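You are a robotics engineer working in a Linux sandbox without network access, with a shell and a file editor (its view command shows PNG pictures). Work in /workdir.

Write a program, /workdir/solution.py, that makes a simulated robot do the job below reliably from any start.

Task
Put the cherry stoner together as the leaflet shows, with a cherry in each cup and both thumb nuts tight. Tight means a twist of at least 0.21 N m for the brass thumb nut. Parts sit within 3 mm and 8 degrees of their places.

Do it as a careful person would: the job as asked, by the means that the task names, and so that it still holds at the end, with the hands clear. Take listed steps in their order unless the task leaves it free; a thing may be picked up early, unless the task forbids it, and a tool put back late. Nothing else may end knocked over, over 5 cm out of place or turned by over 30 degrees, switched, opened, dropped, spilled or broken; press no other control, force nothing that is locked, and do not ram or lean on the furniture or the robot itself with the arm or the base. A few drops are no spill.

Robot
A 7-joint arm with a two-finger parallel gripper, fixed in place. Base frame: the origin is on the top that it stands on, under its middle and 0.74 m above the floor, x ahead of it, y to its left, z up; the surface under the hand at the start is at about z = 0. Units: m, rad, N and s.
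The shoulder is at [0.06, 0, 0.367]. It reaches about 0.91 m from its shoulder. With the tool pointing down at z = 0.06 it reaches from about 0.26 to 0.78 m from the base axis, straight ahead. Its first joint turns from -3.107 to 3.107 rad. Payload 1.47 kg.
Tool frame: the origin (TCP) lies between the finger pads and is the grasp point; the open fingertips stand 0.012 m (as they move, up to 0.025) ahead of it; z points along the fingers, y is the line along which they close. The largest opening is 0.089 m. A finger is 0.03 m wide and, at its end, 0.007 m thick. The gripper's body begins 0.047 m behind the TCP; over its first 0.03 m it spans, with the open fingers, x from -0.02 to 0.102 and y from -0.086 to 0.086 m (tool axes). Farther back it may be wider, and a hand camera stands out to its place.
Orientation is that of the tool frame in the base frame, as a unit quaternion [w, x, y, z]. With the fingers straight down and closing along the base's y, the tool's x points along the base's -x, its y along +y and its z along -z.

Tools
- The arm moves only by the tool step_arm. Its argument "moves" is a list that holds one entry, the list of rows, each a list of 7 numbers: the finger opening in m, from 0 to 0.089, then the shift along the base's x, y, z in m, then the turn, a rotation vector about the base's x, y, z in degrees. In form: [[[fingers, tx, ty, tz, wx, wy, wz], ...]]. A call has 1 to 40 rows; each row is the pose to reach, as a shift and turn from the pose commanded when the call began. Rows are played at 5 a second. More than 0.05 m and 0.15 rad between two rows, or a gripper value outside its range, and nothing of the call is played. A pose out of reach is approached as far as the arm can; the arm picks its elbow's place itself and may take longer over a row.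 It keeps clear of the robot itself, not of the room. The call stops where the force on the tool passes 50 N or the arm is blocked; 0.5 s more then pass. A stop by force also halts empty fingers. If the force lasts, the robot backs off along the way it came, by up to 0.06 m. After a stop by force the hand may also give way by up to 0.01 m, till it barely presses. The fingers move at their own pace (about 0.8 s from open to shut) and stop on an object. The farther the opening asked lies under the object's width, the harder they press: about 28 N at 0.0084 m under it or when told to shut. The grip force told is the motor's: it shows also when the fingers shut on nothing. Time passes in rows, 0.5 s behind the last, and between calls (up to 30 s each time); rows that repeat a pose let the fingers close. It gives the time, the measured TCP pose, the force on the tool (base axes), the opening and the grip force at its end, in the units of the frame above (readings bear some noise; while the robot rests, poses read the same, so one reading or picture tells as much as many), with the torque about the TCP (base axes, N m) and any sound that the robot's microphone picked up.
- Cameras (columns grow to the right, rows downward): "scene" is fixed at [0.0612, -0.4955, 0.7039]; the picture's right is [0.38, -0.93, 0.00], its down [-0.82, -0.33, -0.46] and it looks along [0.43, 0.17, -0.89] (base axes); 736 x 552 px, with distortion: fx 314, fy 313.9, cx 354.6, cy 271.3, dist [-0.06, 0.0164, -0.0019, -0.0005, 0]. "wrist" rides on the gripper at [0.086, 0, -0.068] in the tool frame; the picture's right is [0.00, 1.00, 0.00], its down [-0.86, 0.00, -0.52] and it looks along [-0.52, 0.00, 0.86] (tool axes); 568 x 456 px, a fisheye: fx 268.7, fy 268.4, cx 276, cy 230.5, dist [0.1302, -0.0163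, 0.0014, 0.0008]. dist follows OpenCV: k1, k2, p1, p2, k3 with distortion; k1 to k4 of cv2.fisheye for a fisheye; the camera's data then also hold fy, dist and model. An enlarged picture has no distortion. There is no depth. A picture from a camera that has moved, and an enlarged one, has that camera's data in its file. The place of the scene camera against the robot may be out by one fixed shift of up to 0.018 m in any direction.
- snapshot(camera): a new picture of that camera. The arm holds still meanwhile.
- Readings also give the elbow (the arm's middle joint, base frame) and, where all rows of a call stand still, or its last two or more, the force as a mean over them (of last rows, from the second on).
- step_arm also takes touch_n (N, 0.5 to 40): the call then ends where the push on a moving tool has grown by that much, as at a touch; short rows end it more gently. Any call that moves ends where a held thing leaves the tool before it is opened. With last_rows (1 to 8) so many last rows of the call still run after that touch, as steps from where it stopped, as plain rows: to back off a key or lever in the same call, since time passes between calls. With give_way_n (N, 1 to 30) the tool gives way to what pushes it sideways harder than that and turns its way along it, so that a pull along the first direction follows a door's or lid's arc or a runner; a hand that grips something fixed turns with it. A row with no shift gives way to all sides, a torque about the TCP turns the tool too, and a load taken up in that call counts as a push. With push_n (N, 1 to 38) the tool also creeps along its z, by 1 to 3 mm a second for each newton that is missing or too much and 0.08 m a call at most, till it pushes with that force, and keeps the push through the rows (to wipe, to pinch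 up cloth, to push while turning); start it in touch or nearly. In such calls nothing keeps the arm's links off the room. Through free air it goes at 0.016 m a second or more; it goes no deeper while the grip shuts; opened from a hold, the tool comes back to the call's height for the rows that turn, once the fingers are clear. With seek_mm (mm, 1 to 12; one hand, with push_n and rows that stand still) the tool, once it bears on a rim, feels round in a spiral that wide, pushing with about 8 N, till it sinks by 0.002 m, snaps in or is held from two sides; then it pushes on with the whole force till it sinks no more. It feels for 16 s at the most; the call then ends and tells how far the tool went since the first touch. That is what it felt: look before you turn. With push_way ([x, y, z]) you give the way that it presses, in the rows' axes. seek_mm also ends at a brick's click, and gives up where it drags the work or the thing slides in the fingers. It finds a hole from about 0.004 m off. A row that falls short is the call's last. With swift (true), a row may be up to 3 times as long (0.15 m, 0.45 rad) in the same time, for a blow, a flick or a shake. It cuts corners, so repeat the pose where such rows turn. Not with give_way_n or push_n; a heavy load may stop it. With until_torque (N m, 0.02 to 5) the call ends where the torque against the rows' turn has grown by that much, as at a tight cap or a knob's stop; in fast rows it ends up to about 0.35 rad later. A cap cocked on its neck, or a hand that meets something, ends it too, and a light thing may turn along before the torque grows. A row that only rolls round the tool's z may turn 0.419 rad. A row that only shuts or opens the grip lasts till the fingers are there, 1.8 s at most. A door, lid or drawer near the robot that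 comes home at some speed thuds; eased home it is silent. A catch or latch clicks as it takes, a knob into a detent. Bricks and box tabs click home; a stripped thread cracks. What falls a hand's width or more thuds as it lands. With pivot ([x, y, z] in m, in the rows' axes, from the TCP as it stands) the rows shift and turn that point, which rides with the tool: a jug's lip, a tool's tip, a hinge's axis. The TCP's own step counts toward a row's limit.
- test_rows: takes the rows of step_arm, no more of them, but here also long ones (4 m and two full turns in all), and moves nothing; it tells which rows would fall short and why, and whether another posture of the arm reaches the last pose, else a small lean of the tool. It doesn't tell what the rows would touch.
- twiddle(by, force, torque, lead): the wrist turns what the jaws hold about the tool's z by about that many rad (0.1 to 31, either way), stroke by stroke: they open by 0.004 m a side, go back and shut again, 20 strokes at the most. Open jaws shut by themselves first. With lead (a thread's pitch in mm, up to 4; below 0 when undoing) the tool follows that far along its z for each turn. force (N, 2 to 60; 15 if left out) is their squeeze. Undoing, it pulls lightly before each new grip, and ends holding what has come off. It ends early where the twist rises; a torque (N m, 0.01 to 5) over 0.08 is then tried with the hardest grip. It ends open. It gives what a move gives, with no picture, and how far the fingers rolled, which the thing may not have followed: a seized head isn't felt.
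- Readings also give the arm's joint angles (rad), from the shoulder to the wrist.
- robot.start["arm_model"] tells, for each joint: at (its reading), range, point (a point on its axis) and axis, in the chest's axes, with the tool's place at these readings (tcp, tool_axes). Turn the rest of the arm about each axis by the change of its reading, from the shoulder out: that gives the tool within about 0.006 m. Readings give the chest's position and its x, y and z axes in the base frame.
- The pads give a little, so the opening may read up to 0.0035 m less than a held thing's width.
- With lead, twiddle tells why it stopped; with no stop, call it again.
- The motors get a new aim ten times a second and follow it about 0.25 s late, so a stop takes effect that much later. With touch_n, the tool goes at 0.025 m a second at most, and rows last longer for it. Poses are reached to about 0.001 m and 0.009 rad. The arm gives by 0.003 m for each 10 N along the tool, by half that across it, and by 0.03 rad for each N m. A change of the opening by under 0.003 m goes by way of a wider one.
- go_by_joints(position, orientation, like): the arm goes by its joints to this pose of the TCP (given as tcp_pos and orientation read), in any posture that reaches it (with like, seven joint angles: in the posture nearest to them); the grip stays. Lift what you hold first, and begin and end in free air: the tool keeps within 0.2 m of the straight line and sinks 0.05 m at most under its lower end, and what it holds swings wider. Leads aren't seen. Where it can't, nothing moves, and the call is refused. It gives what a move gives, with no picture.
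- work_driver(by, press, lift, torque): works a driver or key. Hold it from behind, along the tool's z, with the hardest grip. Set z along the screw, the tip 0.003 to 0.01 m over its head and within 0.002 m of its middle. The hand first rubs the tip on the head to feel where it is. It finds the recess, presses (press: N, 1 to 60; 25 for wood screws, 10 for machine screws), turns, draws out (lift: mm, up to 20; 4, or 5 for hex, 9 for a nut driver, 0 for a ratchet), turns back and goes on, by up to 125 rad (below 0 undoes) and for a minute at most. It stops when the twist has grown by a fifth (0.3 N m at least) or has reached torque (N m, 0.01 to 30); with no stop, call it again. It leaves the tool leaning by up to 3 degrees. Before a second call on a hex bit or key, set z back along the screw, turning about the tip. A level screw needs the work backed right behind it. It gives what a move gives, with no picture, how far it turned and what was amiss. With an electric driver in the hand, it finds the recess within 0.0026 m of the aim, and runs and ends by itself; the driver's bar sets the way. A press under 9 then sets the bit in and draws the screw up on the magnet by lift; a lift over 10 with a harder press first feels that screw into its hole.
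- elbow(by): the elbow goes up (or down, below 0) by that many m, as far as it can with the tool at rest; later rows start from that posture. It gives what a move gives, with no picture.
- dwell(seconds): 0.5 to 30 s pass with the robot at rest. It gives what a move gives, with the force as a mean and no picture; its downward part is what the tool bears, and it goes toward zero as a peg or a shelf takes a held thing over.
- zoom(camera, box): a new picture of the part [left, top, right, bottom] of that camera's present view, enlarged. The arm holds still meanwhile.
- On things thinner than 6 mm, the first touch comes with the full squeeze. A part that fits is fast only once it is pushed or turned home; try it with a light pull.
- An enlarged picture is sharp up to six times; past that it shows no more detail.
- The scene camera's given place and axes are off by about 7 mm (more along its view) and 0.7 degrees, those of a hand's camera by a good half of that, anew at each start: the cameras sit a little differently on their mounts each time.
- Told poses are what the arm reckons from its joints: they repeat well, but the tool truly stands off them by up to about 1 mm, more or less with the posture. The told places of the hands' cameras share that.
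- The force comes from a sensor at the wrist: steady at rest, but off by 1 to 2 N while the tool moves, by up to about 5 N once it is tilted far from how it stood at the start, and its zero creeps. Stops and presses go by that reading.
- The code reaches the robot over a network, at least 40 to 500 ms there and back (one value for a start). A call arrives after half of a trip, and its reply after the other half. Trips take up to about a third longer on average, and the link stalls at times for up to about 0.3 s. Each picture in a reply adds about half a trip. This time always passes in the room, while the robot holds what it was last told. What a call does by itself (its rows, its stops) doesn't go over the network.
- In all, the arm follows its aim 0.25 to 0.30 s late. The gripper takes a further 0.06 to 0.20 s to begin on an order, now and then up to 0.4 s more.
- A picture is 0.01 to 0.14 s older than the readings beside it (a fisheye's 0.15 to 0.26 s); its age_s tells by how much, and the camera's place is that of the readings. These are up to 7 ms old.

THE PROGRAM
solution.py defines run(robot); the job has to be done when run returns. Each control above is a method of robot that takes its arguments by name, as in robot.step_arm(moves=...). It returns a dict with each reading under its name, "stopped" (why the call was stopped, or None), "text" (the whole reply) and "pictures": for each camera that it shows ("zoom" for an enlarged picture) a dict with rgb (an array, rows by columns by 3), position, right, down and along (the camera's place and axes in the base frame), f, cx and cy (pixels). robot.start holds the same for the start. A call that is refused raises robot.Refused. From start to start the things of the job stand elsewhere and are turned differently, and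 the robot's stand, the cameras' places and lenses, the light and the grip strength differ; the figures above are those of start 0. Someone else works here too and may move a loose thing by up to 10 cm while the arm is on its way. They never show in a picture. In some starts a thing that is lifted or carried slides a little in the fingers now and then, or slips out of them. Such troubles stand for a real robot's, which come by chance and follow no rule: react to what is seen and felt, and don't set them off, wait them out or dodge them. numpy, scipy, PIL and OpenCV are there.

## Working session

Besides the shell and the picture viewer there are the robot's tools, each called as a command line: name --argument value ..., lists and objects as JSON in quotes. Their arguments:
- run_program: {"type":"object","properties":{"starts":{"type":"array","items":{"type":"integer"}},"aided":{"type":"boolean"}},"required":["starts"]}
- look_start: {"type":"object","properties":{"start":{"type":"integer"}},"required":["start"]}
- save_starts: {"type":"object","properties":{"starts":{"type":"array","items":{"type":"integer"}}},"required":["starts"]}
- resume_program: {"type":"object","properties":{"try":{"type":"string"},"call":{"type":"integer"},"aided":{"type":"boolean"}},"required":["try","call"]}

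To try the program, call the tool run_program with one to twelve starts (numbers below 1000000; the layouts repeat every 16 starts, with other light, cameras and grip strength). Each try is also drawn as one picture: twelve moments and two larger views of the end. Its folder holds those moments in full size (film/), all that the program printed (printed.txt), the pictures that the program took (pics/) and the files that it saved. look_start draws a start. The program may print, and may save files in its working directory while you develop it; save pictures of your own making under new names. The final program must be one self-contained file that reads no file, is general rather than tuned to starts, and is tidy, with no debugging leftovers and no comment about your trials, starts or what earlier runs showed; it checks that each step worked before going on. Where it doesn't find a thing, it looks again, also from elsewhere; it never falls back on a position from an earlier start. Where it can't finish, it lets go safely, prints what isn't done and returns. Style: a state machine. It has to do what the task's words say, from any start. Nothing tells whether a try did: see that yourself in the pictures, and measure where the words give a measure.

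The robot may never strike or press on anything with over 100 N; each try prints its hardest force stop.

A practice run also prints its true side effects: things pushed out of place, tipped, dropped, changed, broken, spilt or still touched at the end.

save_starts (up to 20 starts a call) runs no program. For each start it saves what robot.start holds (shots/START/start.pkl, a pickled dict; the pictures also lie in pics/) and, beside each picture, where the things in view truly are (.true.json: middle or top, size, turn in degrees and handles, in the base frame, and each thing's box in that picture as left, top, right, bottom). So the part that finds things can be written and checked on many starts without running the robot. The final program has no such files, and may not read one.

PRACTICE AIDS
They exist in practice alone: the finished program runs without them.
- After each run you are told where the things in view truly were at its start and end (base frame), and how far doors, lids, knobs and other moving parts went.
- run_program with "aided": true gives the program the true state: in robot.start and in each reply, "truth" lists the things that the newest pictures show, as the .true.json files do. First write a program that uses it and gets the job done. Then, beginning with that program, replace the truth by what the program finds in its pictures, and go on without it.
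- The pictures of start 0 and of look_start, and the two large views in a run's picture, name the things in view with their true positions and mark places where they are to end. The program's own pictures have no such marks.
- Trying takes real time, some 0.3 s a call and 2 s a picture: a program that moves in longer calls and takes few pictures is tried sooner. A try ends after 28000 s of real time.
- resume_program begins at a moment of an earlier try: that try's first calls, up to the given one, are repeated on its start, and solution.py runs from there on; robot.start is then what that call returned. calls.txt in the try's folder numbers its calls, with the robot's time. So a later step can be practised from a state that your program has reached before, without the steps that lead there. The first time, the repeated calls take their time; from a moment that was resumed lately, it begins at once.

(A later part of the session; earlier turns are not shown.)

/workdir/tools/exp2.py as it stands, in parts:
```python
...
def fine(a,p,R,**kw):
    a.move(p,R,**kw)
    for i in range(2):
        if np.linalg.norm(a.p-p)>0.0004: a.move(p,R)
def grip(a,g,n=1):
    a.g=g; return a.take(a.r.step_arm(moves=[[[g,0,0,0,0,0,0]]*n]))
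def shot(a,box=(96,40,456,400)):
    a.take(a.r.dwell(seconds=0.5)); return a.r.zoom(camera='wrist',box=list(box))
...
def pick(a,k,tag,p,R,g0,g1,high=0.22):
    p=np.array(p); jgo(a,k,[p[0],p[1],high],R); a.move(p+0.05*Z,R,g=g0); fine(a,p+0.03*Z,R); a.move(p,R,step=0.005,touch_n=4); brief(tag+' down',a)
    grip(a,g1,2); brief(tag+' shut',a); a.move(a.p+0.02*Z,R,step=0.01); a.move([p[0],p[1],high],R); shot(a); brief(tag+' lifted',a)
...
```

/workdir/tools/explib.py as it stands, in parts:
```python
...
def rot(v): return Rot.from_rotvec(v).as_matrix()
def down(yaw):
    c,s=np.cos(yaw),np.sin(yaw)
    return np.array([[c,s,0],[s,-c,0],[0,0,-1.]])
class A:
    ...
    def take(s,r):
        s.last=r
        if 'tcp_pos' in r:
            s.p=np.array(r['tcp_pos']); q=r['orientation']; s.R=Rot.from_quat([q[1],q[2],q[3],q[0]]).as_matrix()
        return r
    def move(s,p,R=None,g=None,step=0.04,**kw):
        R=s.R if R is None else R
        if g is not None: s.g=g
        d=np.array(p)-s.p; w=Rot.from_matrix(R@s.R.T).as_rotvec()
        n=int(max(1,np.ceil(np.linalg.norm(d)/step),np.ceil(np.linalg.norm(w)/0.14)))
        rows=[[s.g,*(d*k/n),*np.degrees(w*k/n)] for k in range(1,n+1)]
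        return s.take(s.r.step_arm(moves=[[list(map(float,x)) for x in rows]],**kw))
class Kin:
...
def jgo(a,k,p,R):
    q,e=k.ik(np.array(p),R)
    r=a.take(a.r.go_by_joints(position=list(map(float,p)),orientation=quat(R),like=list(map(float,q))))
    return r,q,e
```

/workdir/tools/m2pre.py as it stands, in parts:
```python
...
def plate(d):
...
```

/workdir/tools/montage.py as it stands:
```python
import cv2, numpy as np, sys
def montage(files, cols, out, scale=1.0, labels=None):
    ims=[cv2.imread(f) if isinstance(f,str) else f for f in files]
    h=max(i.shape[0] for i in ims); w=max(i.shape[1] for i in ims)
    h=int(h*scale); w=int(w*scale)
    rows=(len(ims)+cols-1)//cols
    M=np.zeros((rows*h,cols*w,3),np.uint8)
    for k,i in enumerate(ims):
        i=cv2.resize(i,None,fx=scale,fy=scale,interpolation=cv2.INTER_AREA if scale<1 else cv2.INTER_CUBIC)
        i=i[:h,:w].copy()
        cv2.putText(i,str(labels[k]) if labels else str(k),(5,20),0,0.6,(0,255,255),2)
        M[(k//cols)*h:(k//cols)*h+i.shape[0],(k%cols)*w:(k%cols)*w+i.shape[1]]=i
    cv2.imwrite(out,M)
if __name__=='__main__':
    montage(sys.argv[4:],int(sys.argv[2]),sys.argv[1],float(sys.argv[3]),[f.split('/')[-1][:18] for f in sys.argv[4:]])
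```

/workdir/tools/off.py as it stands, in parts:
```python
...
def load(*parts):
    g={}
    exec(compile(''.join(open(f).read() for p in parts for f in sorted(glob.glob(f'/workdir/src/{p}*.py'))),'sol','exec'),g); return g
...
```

View /workdir/viz/a.png

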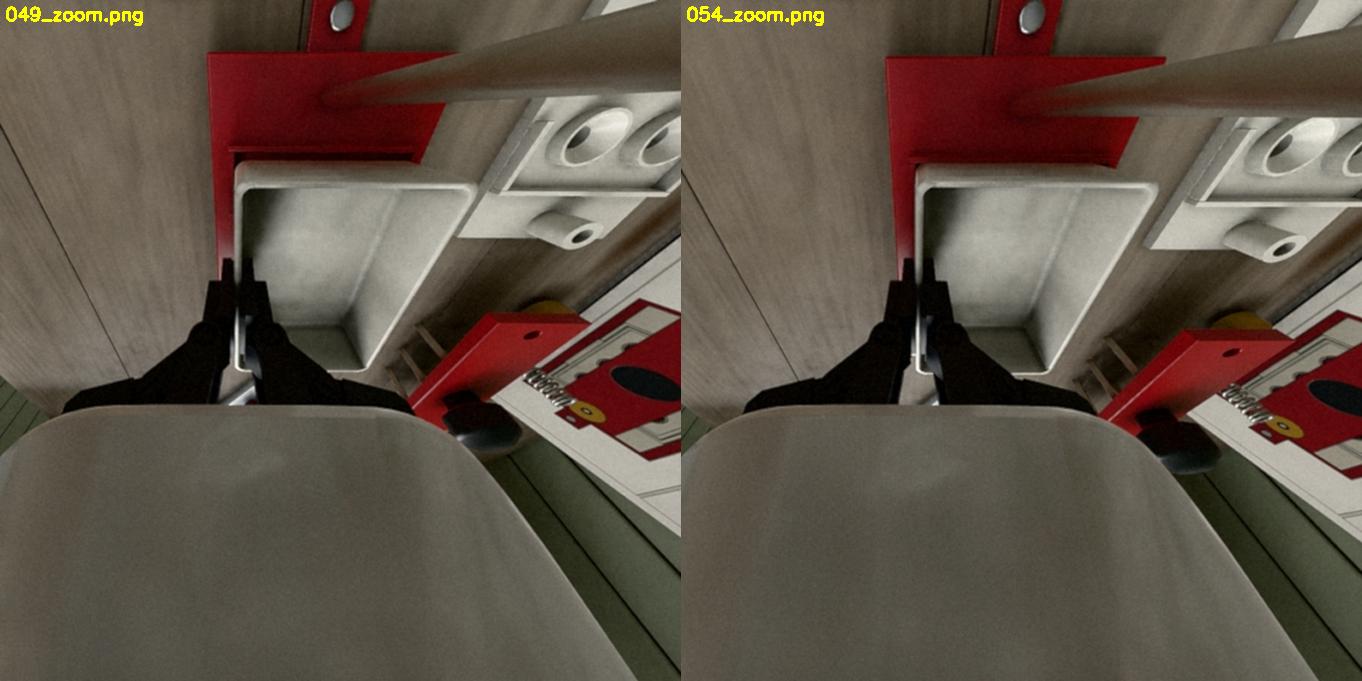

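```bash
cd /workdir && tail -3 runs/011_start5/calls.txt; cat >> tools/exp2.py <<'E'
B=np.array([0.4400,-0.2243,0])
def tr(a,name,near=None):
    T=[t for c in('scene','wrist') for t in a.r.snapshot(camera=c)['truth'] if name in t['name']]
    if near is not None: T.sort(key=lambda t:np.linalg.norm(np.array(t['centre'])[:2]-near[:2]))
    print(name,T[0]['centre'],T[0]['yaw'],T[0]['tilt']); return np.array(T[0]['centre']),np.radians(T[0]['yaw'])
def brief(tag,a):
    r=a.last; print(tag,'t',r['t'],np.round(a.p*1000,1),'F',r.get('mean force',r.get('force')),'T',r.get('torque'),'gap',r['finger_gap'],r['gripper_force'],(r['stopped'] or '')[:70],[l for l in r['text'].split('\n') if not l.split(':')[0][:7] in('t','tcp_pos','orienta','force','torque','finger_','gripper','joint a','elbow','chest p','chest a','mean fo','joints ','stopped')])
def seek(a,n=8,mm=3):
    a.take(a.r.step_arm(moves=[[[a.g,0,0,0,0,0,0]]*3],push_n=n,seek_mm=mm)); brief('seek',a)
E
cat tools/explib.py tools/exp2.py > solution.py && cat >> solution.py <<'E'
def run(robot):
    a=A(robot); k=Kin(pickle.load(open('/workdir/shots/5/start.pkl','rb')) if 'arm_model' not in robot.start else robot.start); a.take(robot.dwell(seconds=0.5))
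    grip(a,0.010,2); a.move([a.p[0],a.p[1],0.22],down(0),step=0.02)
    R=down(np.pi/2); jgo(a,k,[0.549,-0.381,0.22],R); a.move([0.549,-0.381,0.12],R,g=0.032)
    c,y=tr(a,'plate'); R=down(y%np.pi-np.pi/2 if y%np.pi>np.pi/2 else y%np.pi+np.pi/2); p=np.r_[c[:2],0.032]
    fine(a,p+0.03*Z,R); a.move(p,R,step=0.005,touch_n=4); brief('down',a); shot(a)
    grip(a,0,2); brief('shut',a); a.move(a.p+0.005*Z,R,step=0.005); a.move(a.p+[0.05,0,0],R,step=0.02); a.move(np.r_[a.p[:2],0.22],R); shot(a); brief('lifted',a)
    R=down(np.pi/2); p=B+[0,0,0.078]
    jgo(a,k,np.r_[p[:2],0.22],R); fine(a,p+0.105*Z,R); shot(a); brief('above',a)
    a.move(p-0.003*Z,R,step=0.004,touch_n=4); brief('in',a); shot(a)
    if a.p[2]>p[2]+0.004:
        seek(a); shot(a)
    if a.p[2]>p[2]+0.004:
        a.move(np.r_[a.p[:2],p[2]-0.003],a.R,step=0.004,touch_n=4); brief('in',a); shot(a)
    grip(a,0.032,2); a.move(np.r_[a.p[:2],0.22],R,step=0.02); shot(a); tr(a,'plate')
E
```

```text
41 58.6 s step_arm
42 59.8 s dwell
43 60.0 s zoom
```

resume_program --try "011_start5" --call 43 --aided true

```text
start 5: the program ran to its end; ended at 106 s after 32 calls; force stops 0; side effects: none; picture: runs/012_start5/film.png
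truly, at the start (base frame, m): white stone tub middle [0.72, -0.179, 0.018], turned 52.0 degrees; white cup plate middle [0.549, -0.381, 0.012], turned 180.0 degrees; ripe cherry middle [0.209, -0.274, 0.014], turned 150.0 degrees; ripe cherry middle [0.165, -0.249, 0.014], turned -143.0 degrees; ripe cherry middle [0.122, -0.224, 0.014], turned -76.0 degrees; ripe cherry middle [0.238, -0.231, 0.014], turned -9.0 degrees; ripe cherry middle [0.194, -0.203, 0.014], turned 58.0 degrees; ripe cherry middle [0.148, -0.177, 0.014], turned 125.0 degrees; clear splash guard middle [0.752, -0.394, 0.014], turned -170.0 degrees; red punch head middle [0.31, -0.375, 0.038], turned 180.0 degrees; coil spring middle [0.315, -0.457, 0.025], turned 160.0 degrees; coil spring middle [0.082, -0.497, 0.037], turned 4.0 degrees; brass thumb nut middle [0.373, -0.445, 0.008], turned -29.0 degrees; brass thumb nut middle [0.009, -0.437, 0.008], turned -81.0 degrees; shallow cherry dish middle [0.179, -0.227, 0.006], turned 149.0 degrees; stoner leaflet middle [0.44, -0.579, 0.133], turned 180.0 degrees
truly, at the end (base frame, m): white stone tub middle [0.441, -0.224, 0.028], turned 0.0 degrees; white cup plate middle [0.474, -0.368, 0.012], turned 179.0 degrees; ripe cherry middle [0.209, -0.274, 0.014], turned 150.0 degrees; ripe cherry middle [0.165, -0.249, 0.014], turned -143.0 degrees; ripe cherry middle [0.122, -0.224, 0.014], turned -76.0 degrees; ripe cherry middle [0.238, -0.231, 0.014], turned -9.0 degrees; ripe cherry middle [0.194, -0.203, 0.014], turned 58.0 degrees; ripe cherry middle [0.148, -0.177, 0.014], turned 125.0 degrees; clear splash guard middle [0.752, -0.394, 0.014], turned -170.0 degrees; red punch head middle [0.31, -0.375, 0.038], turned 180.0 degrees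; coil spring middle [0.315, -0.457, 0.025], turned 160.0 degrees; coil spring middle [0.082, -0.497, 0.037], turned 4.0 degrees; brass thumb nut middle [0.373, -0.445, 0.008], turned -29.0 degrees; brass thumb nut middle [0.009, -0.437, 0.008], turned -81.0 degrees; shallow cherry dish middle [0.179, -0.227, 0.006], turned 149.0 degrees; stoner leaflet middle [0.44, -0.579, 0.133], turned 180.0 degrees
plate [0.549, -0.381, 0.012] 180.0 0
down t 77.6 [ 549.4 -381.4   48.7] F [0.0, -0.4, 0.6] T [0.06, -0.01, 0.0] gap 0.032 0.1 stopped in row 6: the force on the tool changed by as much as was aske []
shut t 80.9 [ 549.4 -381.3   48.6] F [0.14, -0.36, 0.18] T [0.08, 0.04, -0.01] gap 0.0 19.6  []
lifted t 86.4 [ 599.  -380.7  219.9] F [-0.05, -0.33, -0.07] T [0.07, -0.01, 0.0] gap 0.0 19.9  []
above t 91.2 [ 439.8 -224.3  182.6] F [-0.08, -0.27, -0.21] T [0.04, -0.03, 0.0] gap 0.0 19.8  []
in t 97.7 [ 440.5 -224.7   74.8] F [0.2, -0.5, -0.1] T [0.08, 0.03, 0.0] gap 0.0 19.3  []
plate [0.474, -0.368, 0.012] 179.0 0
```

```bash
cd /workdir
tail -1 runs/012_start5/calls.txt; sed -i 's/    grip(a,0.010,2); a.move(\[a.p\[0\],a.p\[1\],0.22\],down(0),step=0.02)//; s/R=down(np.pi\/2); jgo(a,k,\[0.549,-0.381,0.22\],R); a.move(\[0.549,-0.381,0.12\],R,g=0.032)/R=down(np.pi\/2); a.g=0.032; jgo(a,k,[0.474,-0.368,0.22],R)/' solution.py; tail -16 solution.py | head -5
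```

```text
75 105.4 s snapshot
    a.take(a.r.step_arm(moves=[[[a.g,0,0,0,0,0,0]]*3],push_n=n,seek_mm=mm)); brief('seek',a)
def run(robot):
    a=A(robot); k=Kin(pickle.load(open('/workdir/shots/5/start.pkl','rb')) if 'arm_model' not in robot.start else robot.start); a.take(robot.dwell(seconds=0.5))

    R=down(np.pi/2); a.g=0.032; jgo(a,k,[0.474,-0.368,0.22],R)
```

resume_program --try "012_start5" --call 75 --aided true

```text
start 5: the program ran to its end; ended at 146 s after 31 calls; force stops 0; side effects: none; picture: runs/013_start5/film.png
truly, at the start (base frame, m): white stone tub middle [0.72, -0.179, 0.018], turned 52.0 degrees; white cup plate middle [0.549, -0.381, 0.012], turned 180.0 degrees; ripe cherry middle [0.209, -0.274, 0.014], turned 150.0 degrees; ripe cherry middle [0.165, -0.249, 0.014], turned -143.0 degrees; ripe cherry middle [0.122, -0.224, 0.014], turned -76.0 degrees; ripe cherry middle [0.238, -0.231, 0.014], turned -9.0 degrees; ripe cherry middle [0.194, -0.203, 0.014], turned 58.0 degrees; ripe cherry middle [0.148, -0.177, 0.014], turned 125.0 degrees; clear splash guard middle [0.752, -0.394, 0.014], turned -170.0 degrees; red punch head middle [0.31, -0.375, 0.038], turned 180.0 degrees; coil spring middle [0.315, -0.457, 0.025], turned 160.0 degrees; coil spring middle [0.082, -0.497, 0.037], turned 4.0 degrees; brass thumb nut middle [0.373, -0.445, 0.008], turned -29.0 degrees; brass thumb nut middle [0.009, -0.437, 0.008], turned -81.0 degrees; shallow cherry dish middle [0.179, -0.227, 0.006], turned 149.0 degrees; stoner leaflet middle [0.44, -0.579, 0.133], turned 180.0 degrees
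truly, at the end (base frame, m): white stone tub middle [0.441, -0.224, 0.028], turned 0.0 degrees; white cup plate middle [0.44, -0.224, 0.058], turned -180.0 degrees; ripe cherry middle [0.209, -0.274, 0.014], turned 150.0 degrees; ripe cherry middle [0.165, -0.249, 0.014], turned -143.0 degrees; ripe cherry middle [0.122, -0.224, 0.014], turned -76.0 degrees; ripe cherry middle [0.238, -0.231, 0.014], turned -9.0 degrees; ripe cherry middle [0.194, -0.203, 0.014], turned 58.0 degrees; ripe cherry middle [0.148, -0.177, 0.014], turned 125.0 degrees; clear splash guard middle [0.752, -0.394, 0.014], turned -170.0 degrees; red punch head middle [0.31, -0.375, 0.038], turned 180.0 degrees; coil spring middle [0.315, -0.457, 0.025], turned 160.0 degrees; coil spring middle [0.082, -0.497, 0.037], turned 4.0 degrees; brass thumb nut middle [0.373, -0.445, 0.008], turned -29.0 degrees; brass thumb nut middle [0.009, -0.437, 0.008], turned -81.0 degrees; shallow cherry dish middle [0.179, -0.227, 0.006], turned 149.0 degrees; stoner leaflet middle [0.44, -0.579, 0.133], turned 180.0 degrees
plate [0.474, -0.368, 0.012] 179.0 0
down t 116.0 [ 473.8 -367.4   32.4] F [-0.5, -0.4, -0.2] T [0.07, -0.07, 0.0] gap 0.032 0.0  []
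shut t 119.1 [ 473.7 -367.3   32.6] F [-0.34, -0.44, -0.15] T [0.1, -0.07, -0.01] gap 0.0228 24.3  []
lifted t 125.4 [ 524.4 -367.5  219.1] F [-0.13, -0.45, -1.43] T [0.08, -0.03, 0.0] gap 0.0228 24.0  []
above t 131.5 [ 440.7 -224.6  182.8] F [-0.23, -0.35, -1.57] T [0.05, -0.04, 0.0] gap 0.0228 23.9  []
in t 138.2 [ 440.2 -224.2   79.1] F [0.0, -0.6, -1.4] T [0.08, 0.0, 0.0] gap 0.0228 24.0 stopped in row 27: the force on the tool changed by as much as was ask []
plate [0.44, -0.224, 0.058] -180.0 0
```

```bash
cd /workdir && python3 tools/montage.py viz/a.png 3 0.75 $(ls runs/013_start5/pics/*zoom.png | tail -5); tail -1 runs/013_start5/calls.txt
```

```text
106 146.2 s snapshot
```

View /workdir/viz/a.png

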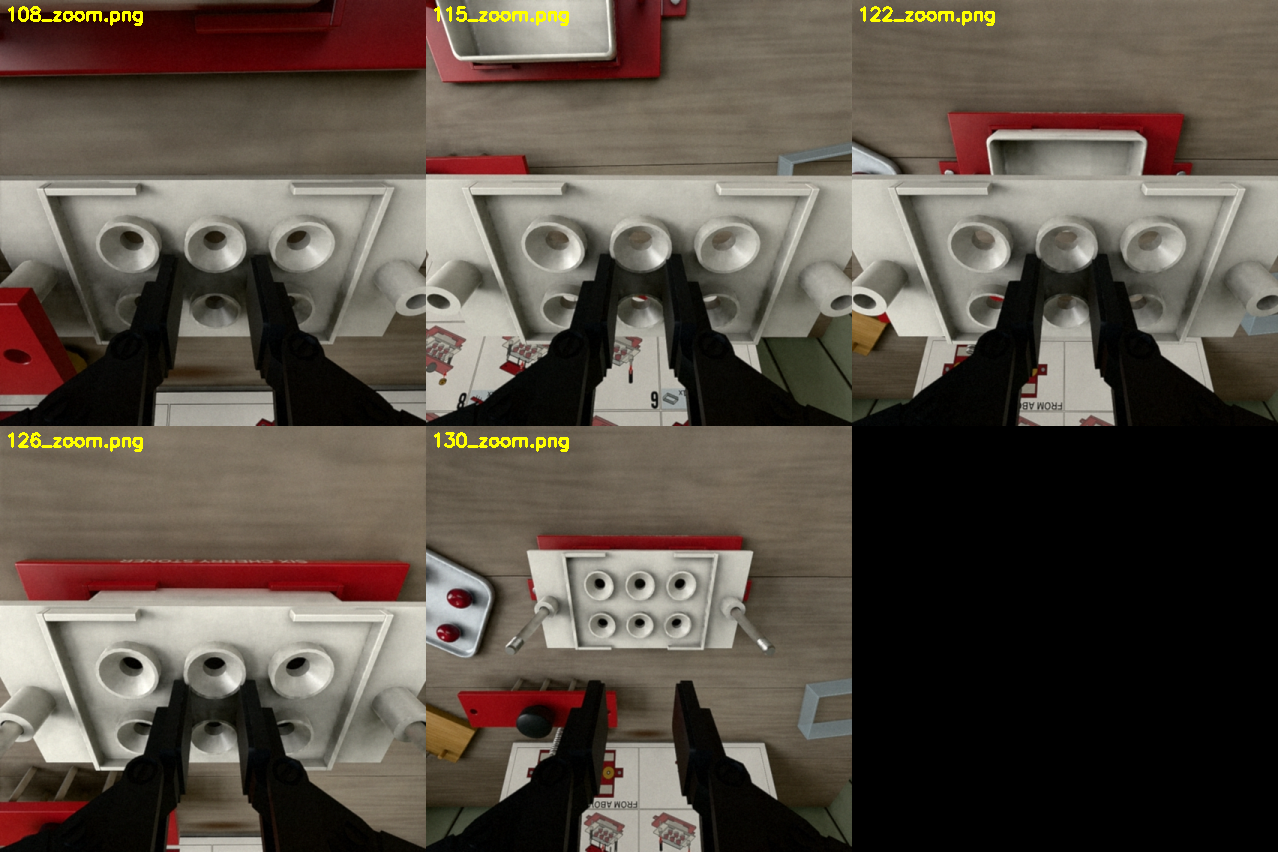

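```bash
cd /workdir && cat >> tools/exp2.py <<'E'
def begin(robot):
    a=A(robot); k=Kin(pickle.load(open('/workdir/shots/5/start.pkl','rb')) if 'arm_model' not in robot.start else robot.start); a.take(robot.dwell(seconds=0.5)); return a,k
E
cat tools/explib.py tools/exp2.py > solution.py && cat >> solution.py <<'E'
def run(robot):
    a,k=begin(robot)
    C=[(0.209,-0.274),(0.165,-0.249),(0.122,-0.224),(0.238,-0.231),(0.194,-0.203),(0.148,-0.177)]
    cups=[(x,y) for x in(-0.038,0,0.038) for y in(-0.02,0.02)]
    for i,(c,cup) in enumerate(zip(C,cups)):
        R=down(np.radians(-76)); p=np.r_[c,0.0325]; a.g=0.034
        jgo(a,k,np.r_[c,0.2],R); fine(a,p+0.03*Z,R); a.move(p,R,step=0.005,touch_n=4)
        if i==0:
            brief('down',a)
            for g in(0.025,0.024,0.0235,0.023,0.0225): grip(a,g,3); print(g,a.last['finger_gap'],a.last['gripper_force'],a.last['t'])
        else: grip(a,0.0225,3)
        print('grip',a.last['finger_gap'],a.last['gripper_force'])
        a.move(np.r_[c,0.2],R)
        if i==0: shot(a,(196,140,356,300))
        R=down(np.radians(-45)); p=B+np.r_[cup,0.085]
        jgo(a,k,np.r_[p[:2],0.2],R); fine(a,p+0.02*Z,R); a.move(p,R,step=0.005,touch_n=3); brief('in',a)
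        if i==0: shot(a,(196,140,356,300))
        grip(a,0.030,2); a.move(np.r_[p[:2],0.2],R)
    shot(a,(176,80,376,280))
    y=np.radians(10); T=rot([0,np.radians(22),0]); R=down(y)@T
    tip=np.array([0.752-0.0427*np.sin(y),-0.394+0.0427*np.cos(y),0.017]); p=tip-R[:,2]*0.025
    pick(a,k,'guard',p,R,0.02,0.0,high=0.2)
    R=down(0)@T; p=B+[0,0.0427,0.069]-R[:,2]*0.025
    jgo(a,k,np.r_[p[:2],0.22],R); fine(a,p+0.02*Z,R); shot(a,(130,20,500,390)); a.move(p-0.003*Z,R,step=0.003,touch_n=3); brief('in want %.1f'%(p[2]*1000),a)
    if a.p[2]>p[2]+0.003: seek(a,6)
    shot(a,(130,20,500,390)); grip(a,0.008,2); a.move(np.r_[a.p[:2],0.22],R,step=0.02); shot(a)
E
```

```text
(no output)
```

resume_program --try "013_start5" --call 106

```text
start 5: the program crashed; ended at 200 s after 37 calls; force stops 0; side effects: none; picture: runs/014_start5/film.png
truly, at the start (base frame, m): white stone tub middle [0.72, -0.179, 0.018], turned 52.0 degrees; white cup plate middle [0.549, -0.381, 0.012], turned 180.0 degrees; ripe cherry middle [0.209, -0.274, 0.014], turned 150.0 degrees; ripe cherry middle [0.165, -0.249, 0.014], turned -143.0 degrees; ripe cherry middle [0.122, -0.224, 0.014], turned -76.0 degrees; ripe cherry middle [0.238, -0.231, 0.014], turned -9.0 degrees; ripe cherry middle [0.194, -0.203, 0.014], turned 58.0 degrees; ripe cherry middle [0.148, -0.177, 0.014], turned 125.0 degrees; clear splash guard middle [0.752, -0.394, 0.014], turned -170.0 degrees; red punch head middle [0.31, -0.375, 0.038], turned 180.0 degrees; coil spring middle [0.315, -0.457, 0.025], turned 160.0 degrees; coil spring middle [0.082, -0.497, 0.037], turned 4.0 degrees; brass thumb nut middle [0.373, -0.445, 0.008], turned -29.0 degrees; brass thumb nut middle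 [0.009, -0.437, 0.008], turned -81.0 degrees; shallow cherry dish middle [0.179, -0.227, 0.006], turned 149.0 degrees; stoner leaflet middle [0.44, -0.579, 0.133], turned 180.0 degrees
truly, at the end (base frame, m): white stone tub middle [0.441, -0.224, 0.028], turned 0.0 degrees; white cup plate middle [0.44, -0.224, 0.058], turned -180.0 degrees; ripe cherry middle [0.209, -0.274, 0.014], turned 150.0 degrees; ripe cherry middle [0.402, -0.204, 0.062], turned -112.0 degrees; ripe cherry middle [0.122, -0.224, 0.014], turned -76.0 degrees; ripe cherry middle [0.238, -0.231, 0.014], turned -9.0 degrees; ripe cherry middle [0.194, -0.203, 0.014], turned 58.0 degrees; ripe cherry middle [0.148, -0.177, 0.014], turned 125.0 degrees; clear splash guard middle [0.752, -0.394, 0.014], turned -170.0 degrees; red punch head middle [0.31, -0.375, 0.038], turned 180.0 degrees; coil spring middle [0.315, -0.457, 0.025], turned 160.0 degrees; coil spring middle [0.082, -0.497, 0.037], turned 4.0 degrees; brass thumb nut middle [0.373, -0.445, 0.008], turned -29.0 degrees; brass thumb nut middle [0.009, -0.437, 0.008], turned -81.0 degrees; shallow cherry dish middle [0.179, -0.227, 0.006], turned 149.0 degrees; stoner leaflet middle [0.44, -0.579, 0.133], turned 180.0 degrees
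down t 156.8 [ 209.  -273.8   31.9] F [-0.2, -0.5, -0.1] T [0.09, -0.04, 0.0] gap 0.034 0.0  []
0.025 0.0252 0.0 158.6
0.024 0.024 0.0 160.5
0.0235 0.024 0.0 161.9
0.023 0.0228 0.0 163.3
0.0225 0.0228 0.0 164.7
grip 0.0228 0.0
in t 173.8 [ 402.4 -243.7   85. ] F [-0.3, -0.5, -0.3] T [0.07, -0.05, 0.0] gap 0.0228 0.1  []
grip 0.0232 0.1
in t 197.0 [ 401.7 -204.5   84.7] F [-0.2, -0.6, -0.7] T [0.09, -0.03, 0.0] gap 0.0232 0.3  []
Traceback (most recent call last):
  File "solution.py", line 93, in run
    jgo(a,k,np.r_[c,0.2],R); fine(a,p+0.03*Z,R); a.move(p,R,step=0.005,touch_n=4)
    ~~~^^^^^^^^^^^^^^^^^^^^
  File "solution.py", line 57, in jgo
    r=a.take(a.r.go_by_joints(position=list(map(float,p)),orientation=quat(R),like=list(map(float,q))))
             ~~~~~~~~~~~~~~~~^^^^^^^^^^^^^^^^^^^^^^^^^^^^^^^^^^^^^^^^^^^^^^^^^^^^^^^^^^^^^^^^^^^^^^^^^
Refused: it found no way there; nothing moved
```

```bash
cd /workdir && tail -2 runs/014_start5/calls.txt; cat tools/explib.py tools/exp2.py > solution.py && cat >> solution.py <<'E'
def run(robot):
    a,k=begin(robot)
    pol=lambda r,b,z: np.array([0.06+r*np.cos(b),r*np.sin(b),z])
    out=open('log.txt','w')
    for b in(-1.3,-0.8):
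      for dyaw in(0,1.57):
        R0=down(b+dyaw); jgo(a,k,pol(0.33,b,0.26),R0)
        for tilt in(0,15,30):
            R=rot(np.array([-np.sin(b),np.cos(b),0])*np.radians(tilt))@R0
            for z in(0.03,0.08,0.14,0.2,0.28):
                rs=np.arange(0.33,0.09,-0.01); w=np.degrees(Rot.from_matrix(R@a.R.T).as_rotvec())
                r=robot.test_rows(moves=[[[0.034,*map(float,pol(x,b,z)-a.p),*map(float,w)] for x in rs]])
                print(b,dyaw,tilt,z,r['text'].replace('\n',' | '),file=out)
    R=down(np.radians(-76)); c=(0.209,-0.274); p=np.r_[c,0.0325]; a.g=0.034
    jgo(a,k,np.r_[c,0.2],R); fine(a,p+0.03*Z,R); a.move(p,R,step=0.005,touch_n=4)
    for g in(0.0225,0.022,0.0215,0.021,0.0205,0.02): grip(a,g,3); print(g,a.last['finger_gap'],a.last['gripper_force'],a.last['t'])
    grip(a,0.034,2); a.move(np.r_[c,0.2],R)
E
```

```text
141 198.4 s step_arm
142 199.8 s step_arm
```

resume_program --try "014_start5" --call 142

```text
start 5: the program ran to its end; ended at 248 s after 78 calls; force stops 0; side effects: none; picture: runs/015_start5/film.png
truly, at the start (base frame, m): white stone tub middle [0.72, -0.179, 0.018], turned 52.0 degrees; white cup plate middle [0.549, -0.381, 0.012], turned 180.0 degrees; ripe cherry middle [0.209, -0.274, 0.014], turned 150.0 degrees; ripe cherry middle [0.165, -0.249, 0.014], turned -143.0 degrees; ripe cherry middle [0.122, -0.224, 0.014], turned -76.0 degrees; ripe cherry middle [0.238, -0.231, 0.014], turned -9.0 degrees; ripe cherry middle [0.194, -0.203, 0.014], turned 58.0 degrees; ripe cherry middle [0.148, -0.177, 0.014], turned 125.0 degrees; clear splash guard middle [0.752, -0.394, 0.014], turned -170.0 degrees; red punch head middle [0.31, -0.375, 0.038], turned 180.0 degrees;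 coil spring middle [0.315, -0.457, 0.025], turned 160.0 degrees; coil spring middle [0.082, -0.497, 0.037], turned 4.0 degrees; brass thumb nut middle [0.373, -0.445, 0.008], turned -29.0 degrees; brass thumb nut middle [0.009, -0.437, 0.008], turned -81.0 degrees; shallow cherry dish middle [0.179, -0.227, 0.006], turned 149.0 degrees; stoner leaflet middle [0.44, -0.579, 0.133], turned 180.0 degrees
truly, at the end (base frame, m): white stone tub middle [0.441, -0.224, 0.028], turned 0.0 degrees; white cup plate middle [0.44, -0.224, 0.058], turned -180.0 degrees; ripe cherry middle [0.21, -0.275, 0.014], turned 149.0 degrees; ripe cherry middle [0.402, -0.204, 0.062], turned -112.0 degrees; ripe cherry middle [0.122, -0.224, 0.014], turned -76.0 degrees; ripe cherry middle [0.238, -0.231, 0.014], turned -9.0 degrees; ripe cherry middle [0.194, -0.203, 0.014], turned 58.0 degrees; ripe cherry middle [0.148, -0.177, 0.014], turned 125.0 degrees; clear splash guard middle [0.752, -0.394, 0.014], turned -170.0 degrees; red punch head middle [0.31, -0.375, 0.038], turned 180.0 degrees; coil spring middle [0.315, -0.457, 0.025], turned 160.0 degrees; coil spring middle [0.082, -0.497, 0.037], turned 4.0 degrees; brass thumb nut middle [0.373, -0.445, 0.008], turned -29.0 degrees; brass thumb nut middle [0.009, -0.437, 0.008], turned -81.0 degrees; shallow cherry dish middle [0.179, -0.227, 0.006], turned 149.0 degrees; cherry glaze bottle middle [-0.005, -0.29, 0.064], turned -172.0 degrees
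0.0225 0.0224 0.1 235.7
0.022 0.0224 0.8 237.0
0.0215 0.0224 0.5 238.4
0.021 0.0216 1.7 240.4
0.0205 0.0216 1.6 241.8
0.02 0.0208 1.4 244.3
```

```bash
cd /workdir && head -c 1500 runs/015_start5/log.txt; echo; python3 - <<'E'
import re
for l in open('/workdir/runs/015_start5/log.txt'):
    print(l[:18], re.sub(r'\s+',' ',l[18:])[:0], re.findall(r'would fall short:.{0,110}',l)[:1])
E
```

```text
-1.3 0 0 0.03 would fall short: row 18, 19, 20, 21, 22, 23, 24 (row 18: the arm would meet the robot's body; short by 0.009 m and 0.0 rad; no clear posture reaches the last pose from here)
-1.3 0 0 0.08 would fall short: row 19, 20, 21, 22, 23, 24 (row 19: joint 4 at its end (1 is at the shoulder); short by 0.011 m and 0.0 rad; no clear posture reaches the last pose from here)
-1.3 0 0 0.14 would fall short: row 18, 19, 20, 21, 22, 23, 24 (row 18: joint 2, 4 at its end (1 is at the shoulder); short by 0.011 m and 0.0 rad; no clear posture reaches the last pose from here; it does with the tool turned by [0.244, 0.07, 0.0] rad about the base axes)
-1.3 0 0 0.2 would fall short: row 21, 22, 23, 24 (row 21: joint 2, 4 at its end (1 is at the shoulder); short by 0.008 m and 0.0 rad; no clear posture reaches the last pose from here; it does with the tool turned by [0.244, 0.07, 0.0] rad about the base axes)
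-1.3 0 0 0.28 would fall short: row 22, 23, 24 (row 22: the arm would meet the robot's body; short by 0.004 m and 0.0 rad; no clear posture reaches the last pose from here; it does with the tool turned by [0.262, 0.454, 0.0] rad about the base axes)
-1.3 0 15 0.03 would fall short: row 20, 21, 22, 23, 24 (row 20: the arm would meet the robot's body; short by 0.012 m and 0.0 rad; no clear posture reaches the last pose from here)
-1.3 0 15 0.08 would fall short: row 19, 20, 21, 22, 23, 24 (row 19: the arm would meet the robot's body; short by 0.011 m and 0.0 rad; no clear posture 
-1.3 0 0 0.03 woul  ["would fall short: row 18, 19, 20, 21, 22, 23, 24 (row 18: the arm would meet the robot's body; short by 0.009 m and 0.0 rad; no"]
-1.3 0 0 0.08 woul  ['would fall short: row 19, 20, 21, 22, 23, 24 (row 19: joint 4 at its end (1 is at the shoulder); short by 0.011 m and 0.0 rad; ']
-1.3 0 0 0.14 woul  ['would fall short: row 18, 19, 20, 21, 22, 23, 24 (row 18: joint 2, 4 at its end (1 is at the shoulder); short by 0.011 m and 0.']
-1.3 0 0 0.2 would  ['would fall short: row 21, 22, 23, 24 (row 21: joint 2, 4 at its end (1 is at the shoulder); short by 0.008 m and 0.0 rad; no cl']
-1.3 0 0 0.28 woul  ["would fall short: row 22, 23, 24 (row 22: the arm would meet the robot's body; short by 0.004 m and 0.0 rad; no clear posture r"]
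-1.3 0 15 0.03 wou  ["would fall short: row 20, 21, 22, 23, 24 (row 20: the arm would meet the robot's body; short by 0.012 m and 0.0 rad; no clear p"]
-1.3 0 15 0.08 wou  ["would fall short: row 19, 20, 21, 22, 23, 24 (row 19: the arm would meet the robot's body; short by 0.011 m and 0.0 rad; no cle"]
-1.3 0 15 0.14 eve  []
-1.3 0 15 0.2 ever  []
-1.3 0 15 0.28 eve  []
-1.3 0 30 0.03 wou  ["would fall short: row 21, 22, 23, 24 (row 21: the arm would meet the robot's body; short by 0.009 m and 0.0 rad; no clear postu"]
-1.3 0 30 0.08 wou  ["would fall short: row 18, 19, 20, 21, 22, 23, 24 (row 18: the arm would meet the robot's body; short by 0.006 m and 0.0 rad; no"]
-1.3 0 30 0.14 eve  []
-1.3 0 30 0.2 ever  []
-1.3 0 30 0.28 eve  []
-1.3 1.57 0 0.03 w  ["would fall short: row 14, 15, 16, 17, 18, 19, 20, 21, 22, 23, 24 (row 14: the arm would meet the robot's body; short by 0.004 m"]
-1.3 1.57 0 0.08 w  ["would fall short: row 17, 18, 19, 20, 21, 22, 23, 24 (row 17: the arm would meet the robot's body; short by 0.012 m and 0.0 rad"]
-1.3 1.57 0 0.14 w  ['would fall short: row 18, 19, 20, 21, 22, 23, 24 (row 18: joint 2, 4 at its end (1 is at the shoulder); short by 0.011 m and 0.']
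-1.3 1.57 0 0.2 wo  ['would fall short: row 21, 22, 23, 24 (row 21: joint 2, 4 at its end (1 is at the shoulder); short by 0.008 m and 0.0 rad; no cl']
-1.3 1.57 0 0.28 w  ["would fall short: row 22, 23, 24 (row 22: the arm would meet the robot's body; short by 0.006 m and 0.0 rad; no clear posture r"]
-1.3 1.57 15 0.03   ["would fall short: row 16, 17, 18, 19, 20, 21, 22, 23, 24 (row 16: the arm would meet the robot's body; short by 0.01 m and 0.0 "]
-1.3 1.57 15 0.08   ["would fall short: row 18, 19, 20, 21, 22, 23, 24 (row 18: the arm would meet the robot's body; short by 0.01 m and 0.0 rad; no "]
-1.3 1.57 15 0.14   ["would fall short: row 23, 24 (row 23: the arm would meet the robot's body; short by 0.01 m and 0.0 rad; no clear posture reache"]
-1.3 1.57 15 0.2 w  ["would fall short: row 24 (row 24: the arm would meet the robot's body; short by 0.01 m and 0.0 rad; no clear posture reaches th"]
-1.3 1.57 15 0.28   ["would fall short: row 24 (row 24: the arm would meet the robot's body; short by 0.01 m and 0.0 rad; no clear posture reaches th"]
-1.3 1.57 30 0.03   ["would fall short: row 18, 19, 20, 21, 22, 23, 24 (row 18: the arm would meet the robot's body; short by 0.012 m and 0.0 rad; no"]
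-1.3 1.57 30 0.08   ["would fall short: row 18, 19, 20, 21, 22, 23, 24 (row 18: the arm would meet the robot's body; short by 0.012 m and 0.0 rad; no"]
-1.3 1.57 30 0.14   ["would fall short: row 24 (row 24: the arm would meet the robot's body; short by 0.005 m and 0.0 rad; no clear posture reaches t"]
-1.3 1.57 30 0.2 w  ["would fall short: row 24 (row 24: the arm would meet the robot's body; short by 0.012 m and 0.0 rad; no clear posture reaches t"]
-1.3 1.57 30 0.28   []
-0.8 0 0 0.03 woul  ["would fall short: row 18, 19, 20, 21, 22, 23, 24 (row 18: the arm would meet the robot's body; short by 0.01 m and 0.0 rad; no "]
-0.8 0 0 0.08 woul  ['would fall short: row 19, 20, 21, 22, 23, 24 (row 19: joint 4 at its end (1 is at the shoulder); short by 0.011 m and 0.0 rad; ']
-0.8 0 0 0.14 woul  ['would fall short: row 17, 18, 19, 20, 21, 22, 23, 24 (row 17: joint 4 at its end (1 is at the shoulder); short by 0.01 m and 0.']
-0.8 0 0 0.2 would  ['would fall short: row 21, 22, 23, 24 (row 21: joint 2, 4 at its end (1 is at the shoulder); short by 0.008 m and 0.0 rad; no cl']
-0.8 0 0 0.28 woul  ["would fall short: row 22, 23, 24 (row 22: the arm would meet the robot's body; short by 0.01 m and 0.0 rad; no clear posture re"]
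-0.8 0 15 0.03 wou  ["would fall short: row 20, 21, 22, 23, 24 (row 20: the arm would meet the robot's body; short by 0.013 m and 0.0 rad; no clear p"]
-0.8 0 15 0.08 wou  ["would fall short: row 19, 20, 21, 22, 23, 24 (row 19: the arm would meet the robot's body; short by 0.005 m and 0.0 rad; no cle"]
-0.8 0 15 0.14 wou  ["would fall short: row 24 (row 24: the arm would meet the robot's body; short by 0.005 m and 0.0 rad; no clear posture reaches t"]
-0.8 0 15 0.2 ever  []
-0.8 0 15 0.28 wou  ["would fall short: row 24 (row 24: the arm would meet the robot's body; short by 0.011 m and 0.0 rad; no clear posture reaches t"]
-0.8 0 30 0.03 wou  ["would fall short: row 21, 22, 23, 24 (row 21: the arm would meet the robot's body; short by 0.01 m and 0.0 rad; no clear postur"]
-0.8 0 30 0.08 wou  ["would fall short: row 19, 20, 21, 22, 23, 24 (row 19: the arm would meet the robot's body; short by 0.01 m and 0.0 rad; no clea"]
-0.8 0 30 0.14 wou  ["would fall short: row 24 (row 24: the arm would meet the robot's body; short by 0.005 m and 0.0 rad; no clear posture reaches t"]
-0.8 0 30 0.2 ever  []
-0.8 0 30 0.28 eve  []
-0.8 1.57 0 0.03 w  ["would fall short: row 16, 17, 18, 19, 20, 21, 22, 23, 24 (row 16: the arm would meet the robot's body; short by 0.005 m and 0.0"]
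-0.8 1.57 0 0.08 w  ['would fall short: row 19, 20, 21, 22, 23, 24 (row 19: joint 4 at its end (1 is at the shoulder); short by 0.011 m and 0.0 rad; ']
-0.8 1.57 0 0.14 w  ['would fall short: row 18, 19, 20, 21, 22, 23, 24 (row 18: joint 2, 4 at its end (1 is at the shoulder); short by 0.01 m and 0.0']
-0.8 1.57 0 0.2 wo  ['would fall short: row 21, 22, 23, 24 (row 21: joint 2, 4 at its end (1 is at the shoulder); short by 0.008 m and 0.0 rad; no cl']
-0.8 1.57 0 0.28 w  ["would fall short: row 22, 23, 24 (row 22: the arm would meet the robot's body; short by 0.008 m and 0.0 rad; no clear posture r"]
-0.8 1.57 15 0.03   ["would fall short: row 18, 19, 20, 21, 22, 23, 24 (row 18: the arm would meet the robot's body; short by 0.011 m and 0.0 rad; no"]
-0.8 1.57 15 0.08   ["would fall short: row 19, 20, 21, 22, 23, 24 (row 19: the arm would meet the robot's body; short by 0.005 m and 0.0 rad; no cle"]
-0.8 1.57 15 0.14   ['would fall short: row 21, 22, 23, 24 (row 21: joint 4 at its end (1 is at the shoulder); short by 0.008 m and 0.0 rad; no clear']
-0.8 1.57 15 0.2 w  ["would fall short: row 23, 24 (row 23: the arm would meet the robot's body; short by 0.004 m and 0.0 rad; no clear posture reach"]
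-0.8 1.57 15 0.28   ["would fall short: row 23, 24 (row 23: the arm would meet the robot's body; short by 0.008 m and 0.0 rad; no clear posture reach"]
-0.8 1.57 30 0.03   ["would fall short: row 19, 20, 21, 22, 23, 24 (row 19: the arm would meet the robot's body; short by 0.004 m and 0.0 rad; no cle"]
-0.8 1.57 30 0.08   ["would fall short: row 19, 20, 21, 22, 23, 24 (row 19: the arm would meet the robot's body; short by 0.01 m and 0.0 rad; no clea"]
-0.8 1.57 30 0.14   ["would fall short: row 24 (row 24: the arm would meet the robot's body; short by 0.013 m and 0.0 rad; no clear posture reaches t"]
-0.8 1.57 30 0.2 w  ["would fall short: row 24 (row 24: the arm would meet the robot's body; short by 0.005 m and 0.0 rad; no clear posture reaches t"]
-0.8 1.57 30 0.28   ["would fall short: row 24 (row 24: the arm would meet the robot's body; short by 0.004 m and 0.0 rad; no clear posture reaches t"]
```

```bash
cd /workdir
cat >> tools/exp2.py <<'E'
def go(a,k,p,R,el=True):
    a.move(p,R); q=a.last['joint angles']
    if el and abs(q[2])>0.1:
        t=a.last['t']; a.take(a.r.elbow(by=0.2)); print('elbow',q,a.last['joint angles'],round(a.last['t']-t,1),np.round((a.p-p)*1000,1))
jgo=go
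E
tail -1 runs/015_start5/calls.txt; cat tools/explib.py tools/exp2.py > solution.py && cat >> solution.py <<'E'
def run(robot):
    a,k=begin(robot)
    C=[(0.21,-0.275),(0.165,-0.249),(0.122,-0.224),(0.238,-0.231),(0.194,-0.203),(0.148,-0.177)]
    cups=[(x,y) for x in(-0.038,0,0.038) for y in(-0.02,0.02)]
    for i,(c,cup) in enumerate(zip(C,cups)):
        if i==1: continue
        R=down(np.radians(-76)); p=np.r_[c,0.0325]; a.g=0.034
        jgo(a,k,np.r_[c,0.2],R); fine(a,p+0.03*Z,R); a.move(p,R,step=0.005,touch_n=4)
        grip(a,0.020,3)
        print('grip',a.last['finger_gap'],a.last['gripper_force'])
        a.move(np.r_[c,0.2],R)
        if i==0: shot(a,(196,140,356,300))
        R=down(np.radians(-45)); p=B+np.r_[cup,0.085]
        jgo(a,k,np.r_[p[:2],0.2],R,False); fine(a,p+0.02*Z,R); a.move(p,R,step=0.005,touch_n=3); print(a.last['stopped'],a.last['finger_gap'],a.last['gripper_force'])
        if i==0: shot(a,(196,140,356,300))
        grip(a,0.030,2); a.move(np.r_[p[:2],0.2],R)
    shot(a,(176,80,376,280))
    y=np.radians(10); T=rot([0,np.radians(22),0]); R=down(y)@T
    tip=np.array([0.752-0.0427*np.sin(y),-0.394+0.0427*np.cos(y),0.017]); p=tip-R[:,2]*0.025
    pick(a,k,'guard',p,R,0.02,0.0,high=0.2)
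    R=down(0)@T; p=B+[0,0.0427,0.069]-R[:,2]*0.025
    jgo(a,k,np.r_[p[:2],0.22],R); fine(a,p+0.02*Z,R); shot(a,(130,20,500,390)); a.move(p-0.003*Z,R,step=0.003,touch_n=3); brief('in want %.1f'%(p[2]*1000),a)
    if a.p[2]>p[2]+0.003: seek(a,6)
    shot(a,(130,20,500,390)); grip(a,0.008,2); a.move(np.r_[a.p[:2],0.22],R,step=0.02); shot(a)
E
```

```text
220 247.6 s step_arm
```

resume_program --try "015_start5" --call 220

```text
start 5: the program ran to its end; ended at 398 s after 102 calls; force stops 0; side effects: none; picture: runs/016_start5/film.png
truly, at the start (base frame, m): white stone tub middle [0.72, -0.179, 0.018], turned 52.0 degrees; white cup plate middle [0.549, -0.381, 0.012], turned 180.0 degrees; ripe cherry middle [0.209, -0.274, 0.014], turned 150.0 degrees; ripe cherry middle [0.165, -0.249, 0.014], turned -143.0 degrees; ripe cherry middle [0.122, -0.224, 0.014], turned -76.0 degrees; ripe cherry middle [0.238, -0.231, 0.014], turned -9.0 degrees; ripe cherry middle [0.194, -0.203, 0.014], turned 58.0 degrees; ripe cherry middle [0.148, -0.177, 0.014], turned 125.0 degrees; clear splash guard middle [0.752, -0.394, 0.014], turned -170.0 degrees; red punch head middle [0.31, -0.375, 0.038], turned 180.0 degrees; coil spring middle [0.315, -0.457, 0.025], turned 160.0 degrees; coil spring middle [0.082, -0.497, 0.037], turned 4.0 degrees; brass thumb nut middle [0.373, -0.445, 0.008], turned -29.0 degrees; brass thumb nut middle [0.009, -0.437, 0.008], turned -81.0 degrees; shallow cherry dish middle [0.179, -0.227, 0.006], turned 149.0 degrees; stoner leaflet middle [0.44, -0.579, 0.133], turned 180.0 degrees
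truly, at the end (base frame, m): white stone tub middle [0.441, -0.224, 0.028], turned 0.0 degrees; white cup plate middle [0.44, -0.225, 0.058], turned -180.0 degrees; ripe cherry middle [0.403, -0.244, 0.062], turned 177.0 degrees; ripe cherry middle [0.402, -0.204, 0.062], turned -112.0 degrees; ripe cherry middle [0.44, -0.245, 0.063], turned -45.0 degrees; ripe cherry middle [0.44, -0.205, 0.062], turned 21.0 degrees; ripe cherry middle [0.479, -0.245, 0.063], turned 92.0 degrees; ripe cherry middle [0.148, -0.177, 0.014], turned 125.0 degrees; clear splash guard middle [0.441, -0.224, 0.066], turned -180.0 degrees; red punch head middle [0.31, -0.375, 0.038], turned 180.0 degrees; coil spring middle [0.315, -0.457, 0.025], turned 160.0 degrees; coil spring middle [0.082, -0.497, 0.037], turned 4.0 degrees; brass thumb nut middle [0.373, -0.445, 0.008], turned -29.0 degrees; brass thumb nut middle [0.009, -0.437, 0.008], turned -81.0 degrees; shallow cherry dish middle [0.179, -0.227, 0.006], turned 149.0 degrees; stoner leaflet middle [0.44, -0.579, 0.133], turned 180.0 degrees
grip 0.0208 1.7
None 0.0208 1.8
elbow [-1.388, -0.682, 0.11, 3.012, 0.098, 0.817, -0.042] [-1.388, -0.677, 0.115, 3.009, 0.096, 0.817, -0.037] 1.1 [1.1 0.  0. ]
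grip 0.02 0.1
None 0.02 0.2
elbow [-1.218, -0.421, 0.335, 2.833, 0.209, 0.717, 0.262] [-1.218, -0.417, 0.337, 2.829, 0.206, 0.719, 0.265] 1.1 [1.  0.1 0.3]
grip 0.0228 4.7
None 0.0228 5.0
elbow [-1.33, -0.667, 0.414, 2.978, 0.351, 0.819, 0.08] [-1.203, -0.637, 0.262, 2.979, 0.216, 0.794, 0.19] 1.3 [ 0.6 -0.4  0. ]
grip 0.0224 4.2
stopped in row 4: the force on the tool changed by as much as was asked; the commanded pose now lies on the row's line, as far along as the tool got 0.0224 3.8
elbow [-1.443, -0.953, 0.443, 3.1, 0.436, 0.998, -0.098] [-1.443, -0.953, 0.447, 3.096, 0.435, 0.998, -0.094] 1.1 [-0.2 -1.2  0.1]
grip 0.0196 0.1
None 0.0196 0.1
elbow [-0.948, 1.182, 0.869, 0.956, -0.635, 0.96, -0.497] [-0.595, 0.998, 0.099, 1.0, 0.218, 0.867, -0.841] 1.7 [-0.7 -0.2  0.6]
guard down t 374.8 [ 736.1 -353.7   40.4] F [0.1, -0.4, -0.2] T [0.05, 0.0, 0.01] gap 0.0196 0.0  []
guard shut t 376.4 [ 735.9 -353.6   40. ] F [0.09, -0.24, -0.39] T [0.01, -0.05, 0.0] gap 0.0027 20.7  []
guard lifted t 380.5 [ 735.4 -353.5  200.3] F [0.04, -0.52, -0.81] T [0.1, 0.0, 0.03] gap 0.0027 21.1  []
elbow [-0.693, -0.175, 0.239, 2.679, 0.642, 0.344, -1.028] [-0.693, -0.171, 0.237, 2.677, 0.641, 0.346, -1.028] 1.1 [-0.2 -0.1  0.2]
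in want 92.2 t 391.0 [ 431.1 -182.2   95.1] F [-0.2, -0.4, 0.1] T [0.05, -0.05, -0.01] gap 0.0027 20.6 stopped in row 8: the force on the tool changed by as much as was aske []
```

```bash
cd /workdir && python3 tools/montage.py viz/a.png 4 0.6 $(ls runs/016_start5/pics/*zoom.png | tail -7); tail -1 runs/016_start5/calls.txt
```

```text
322 398.1 s zoom
```

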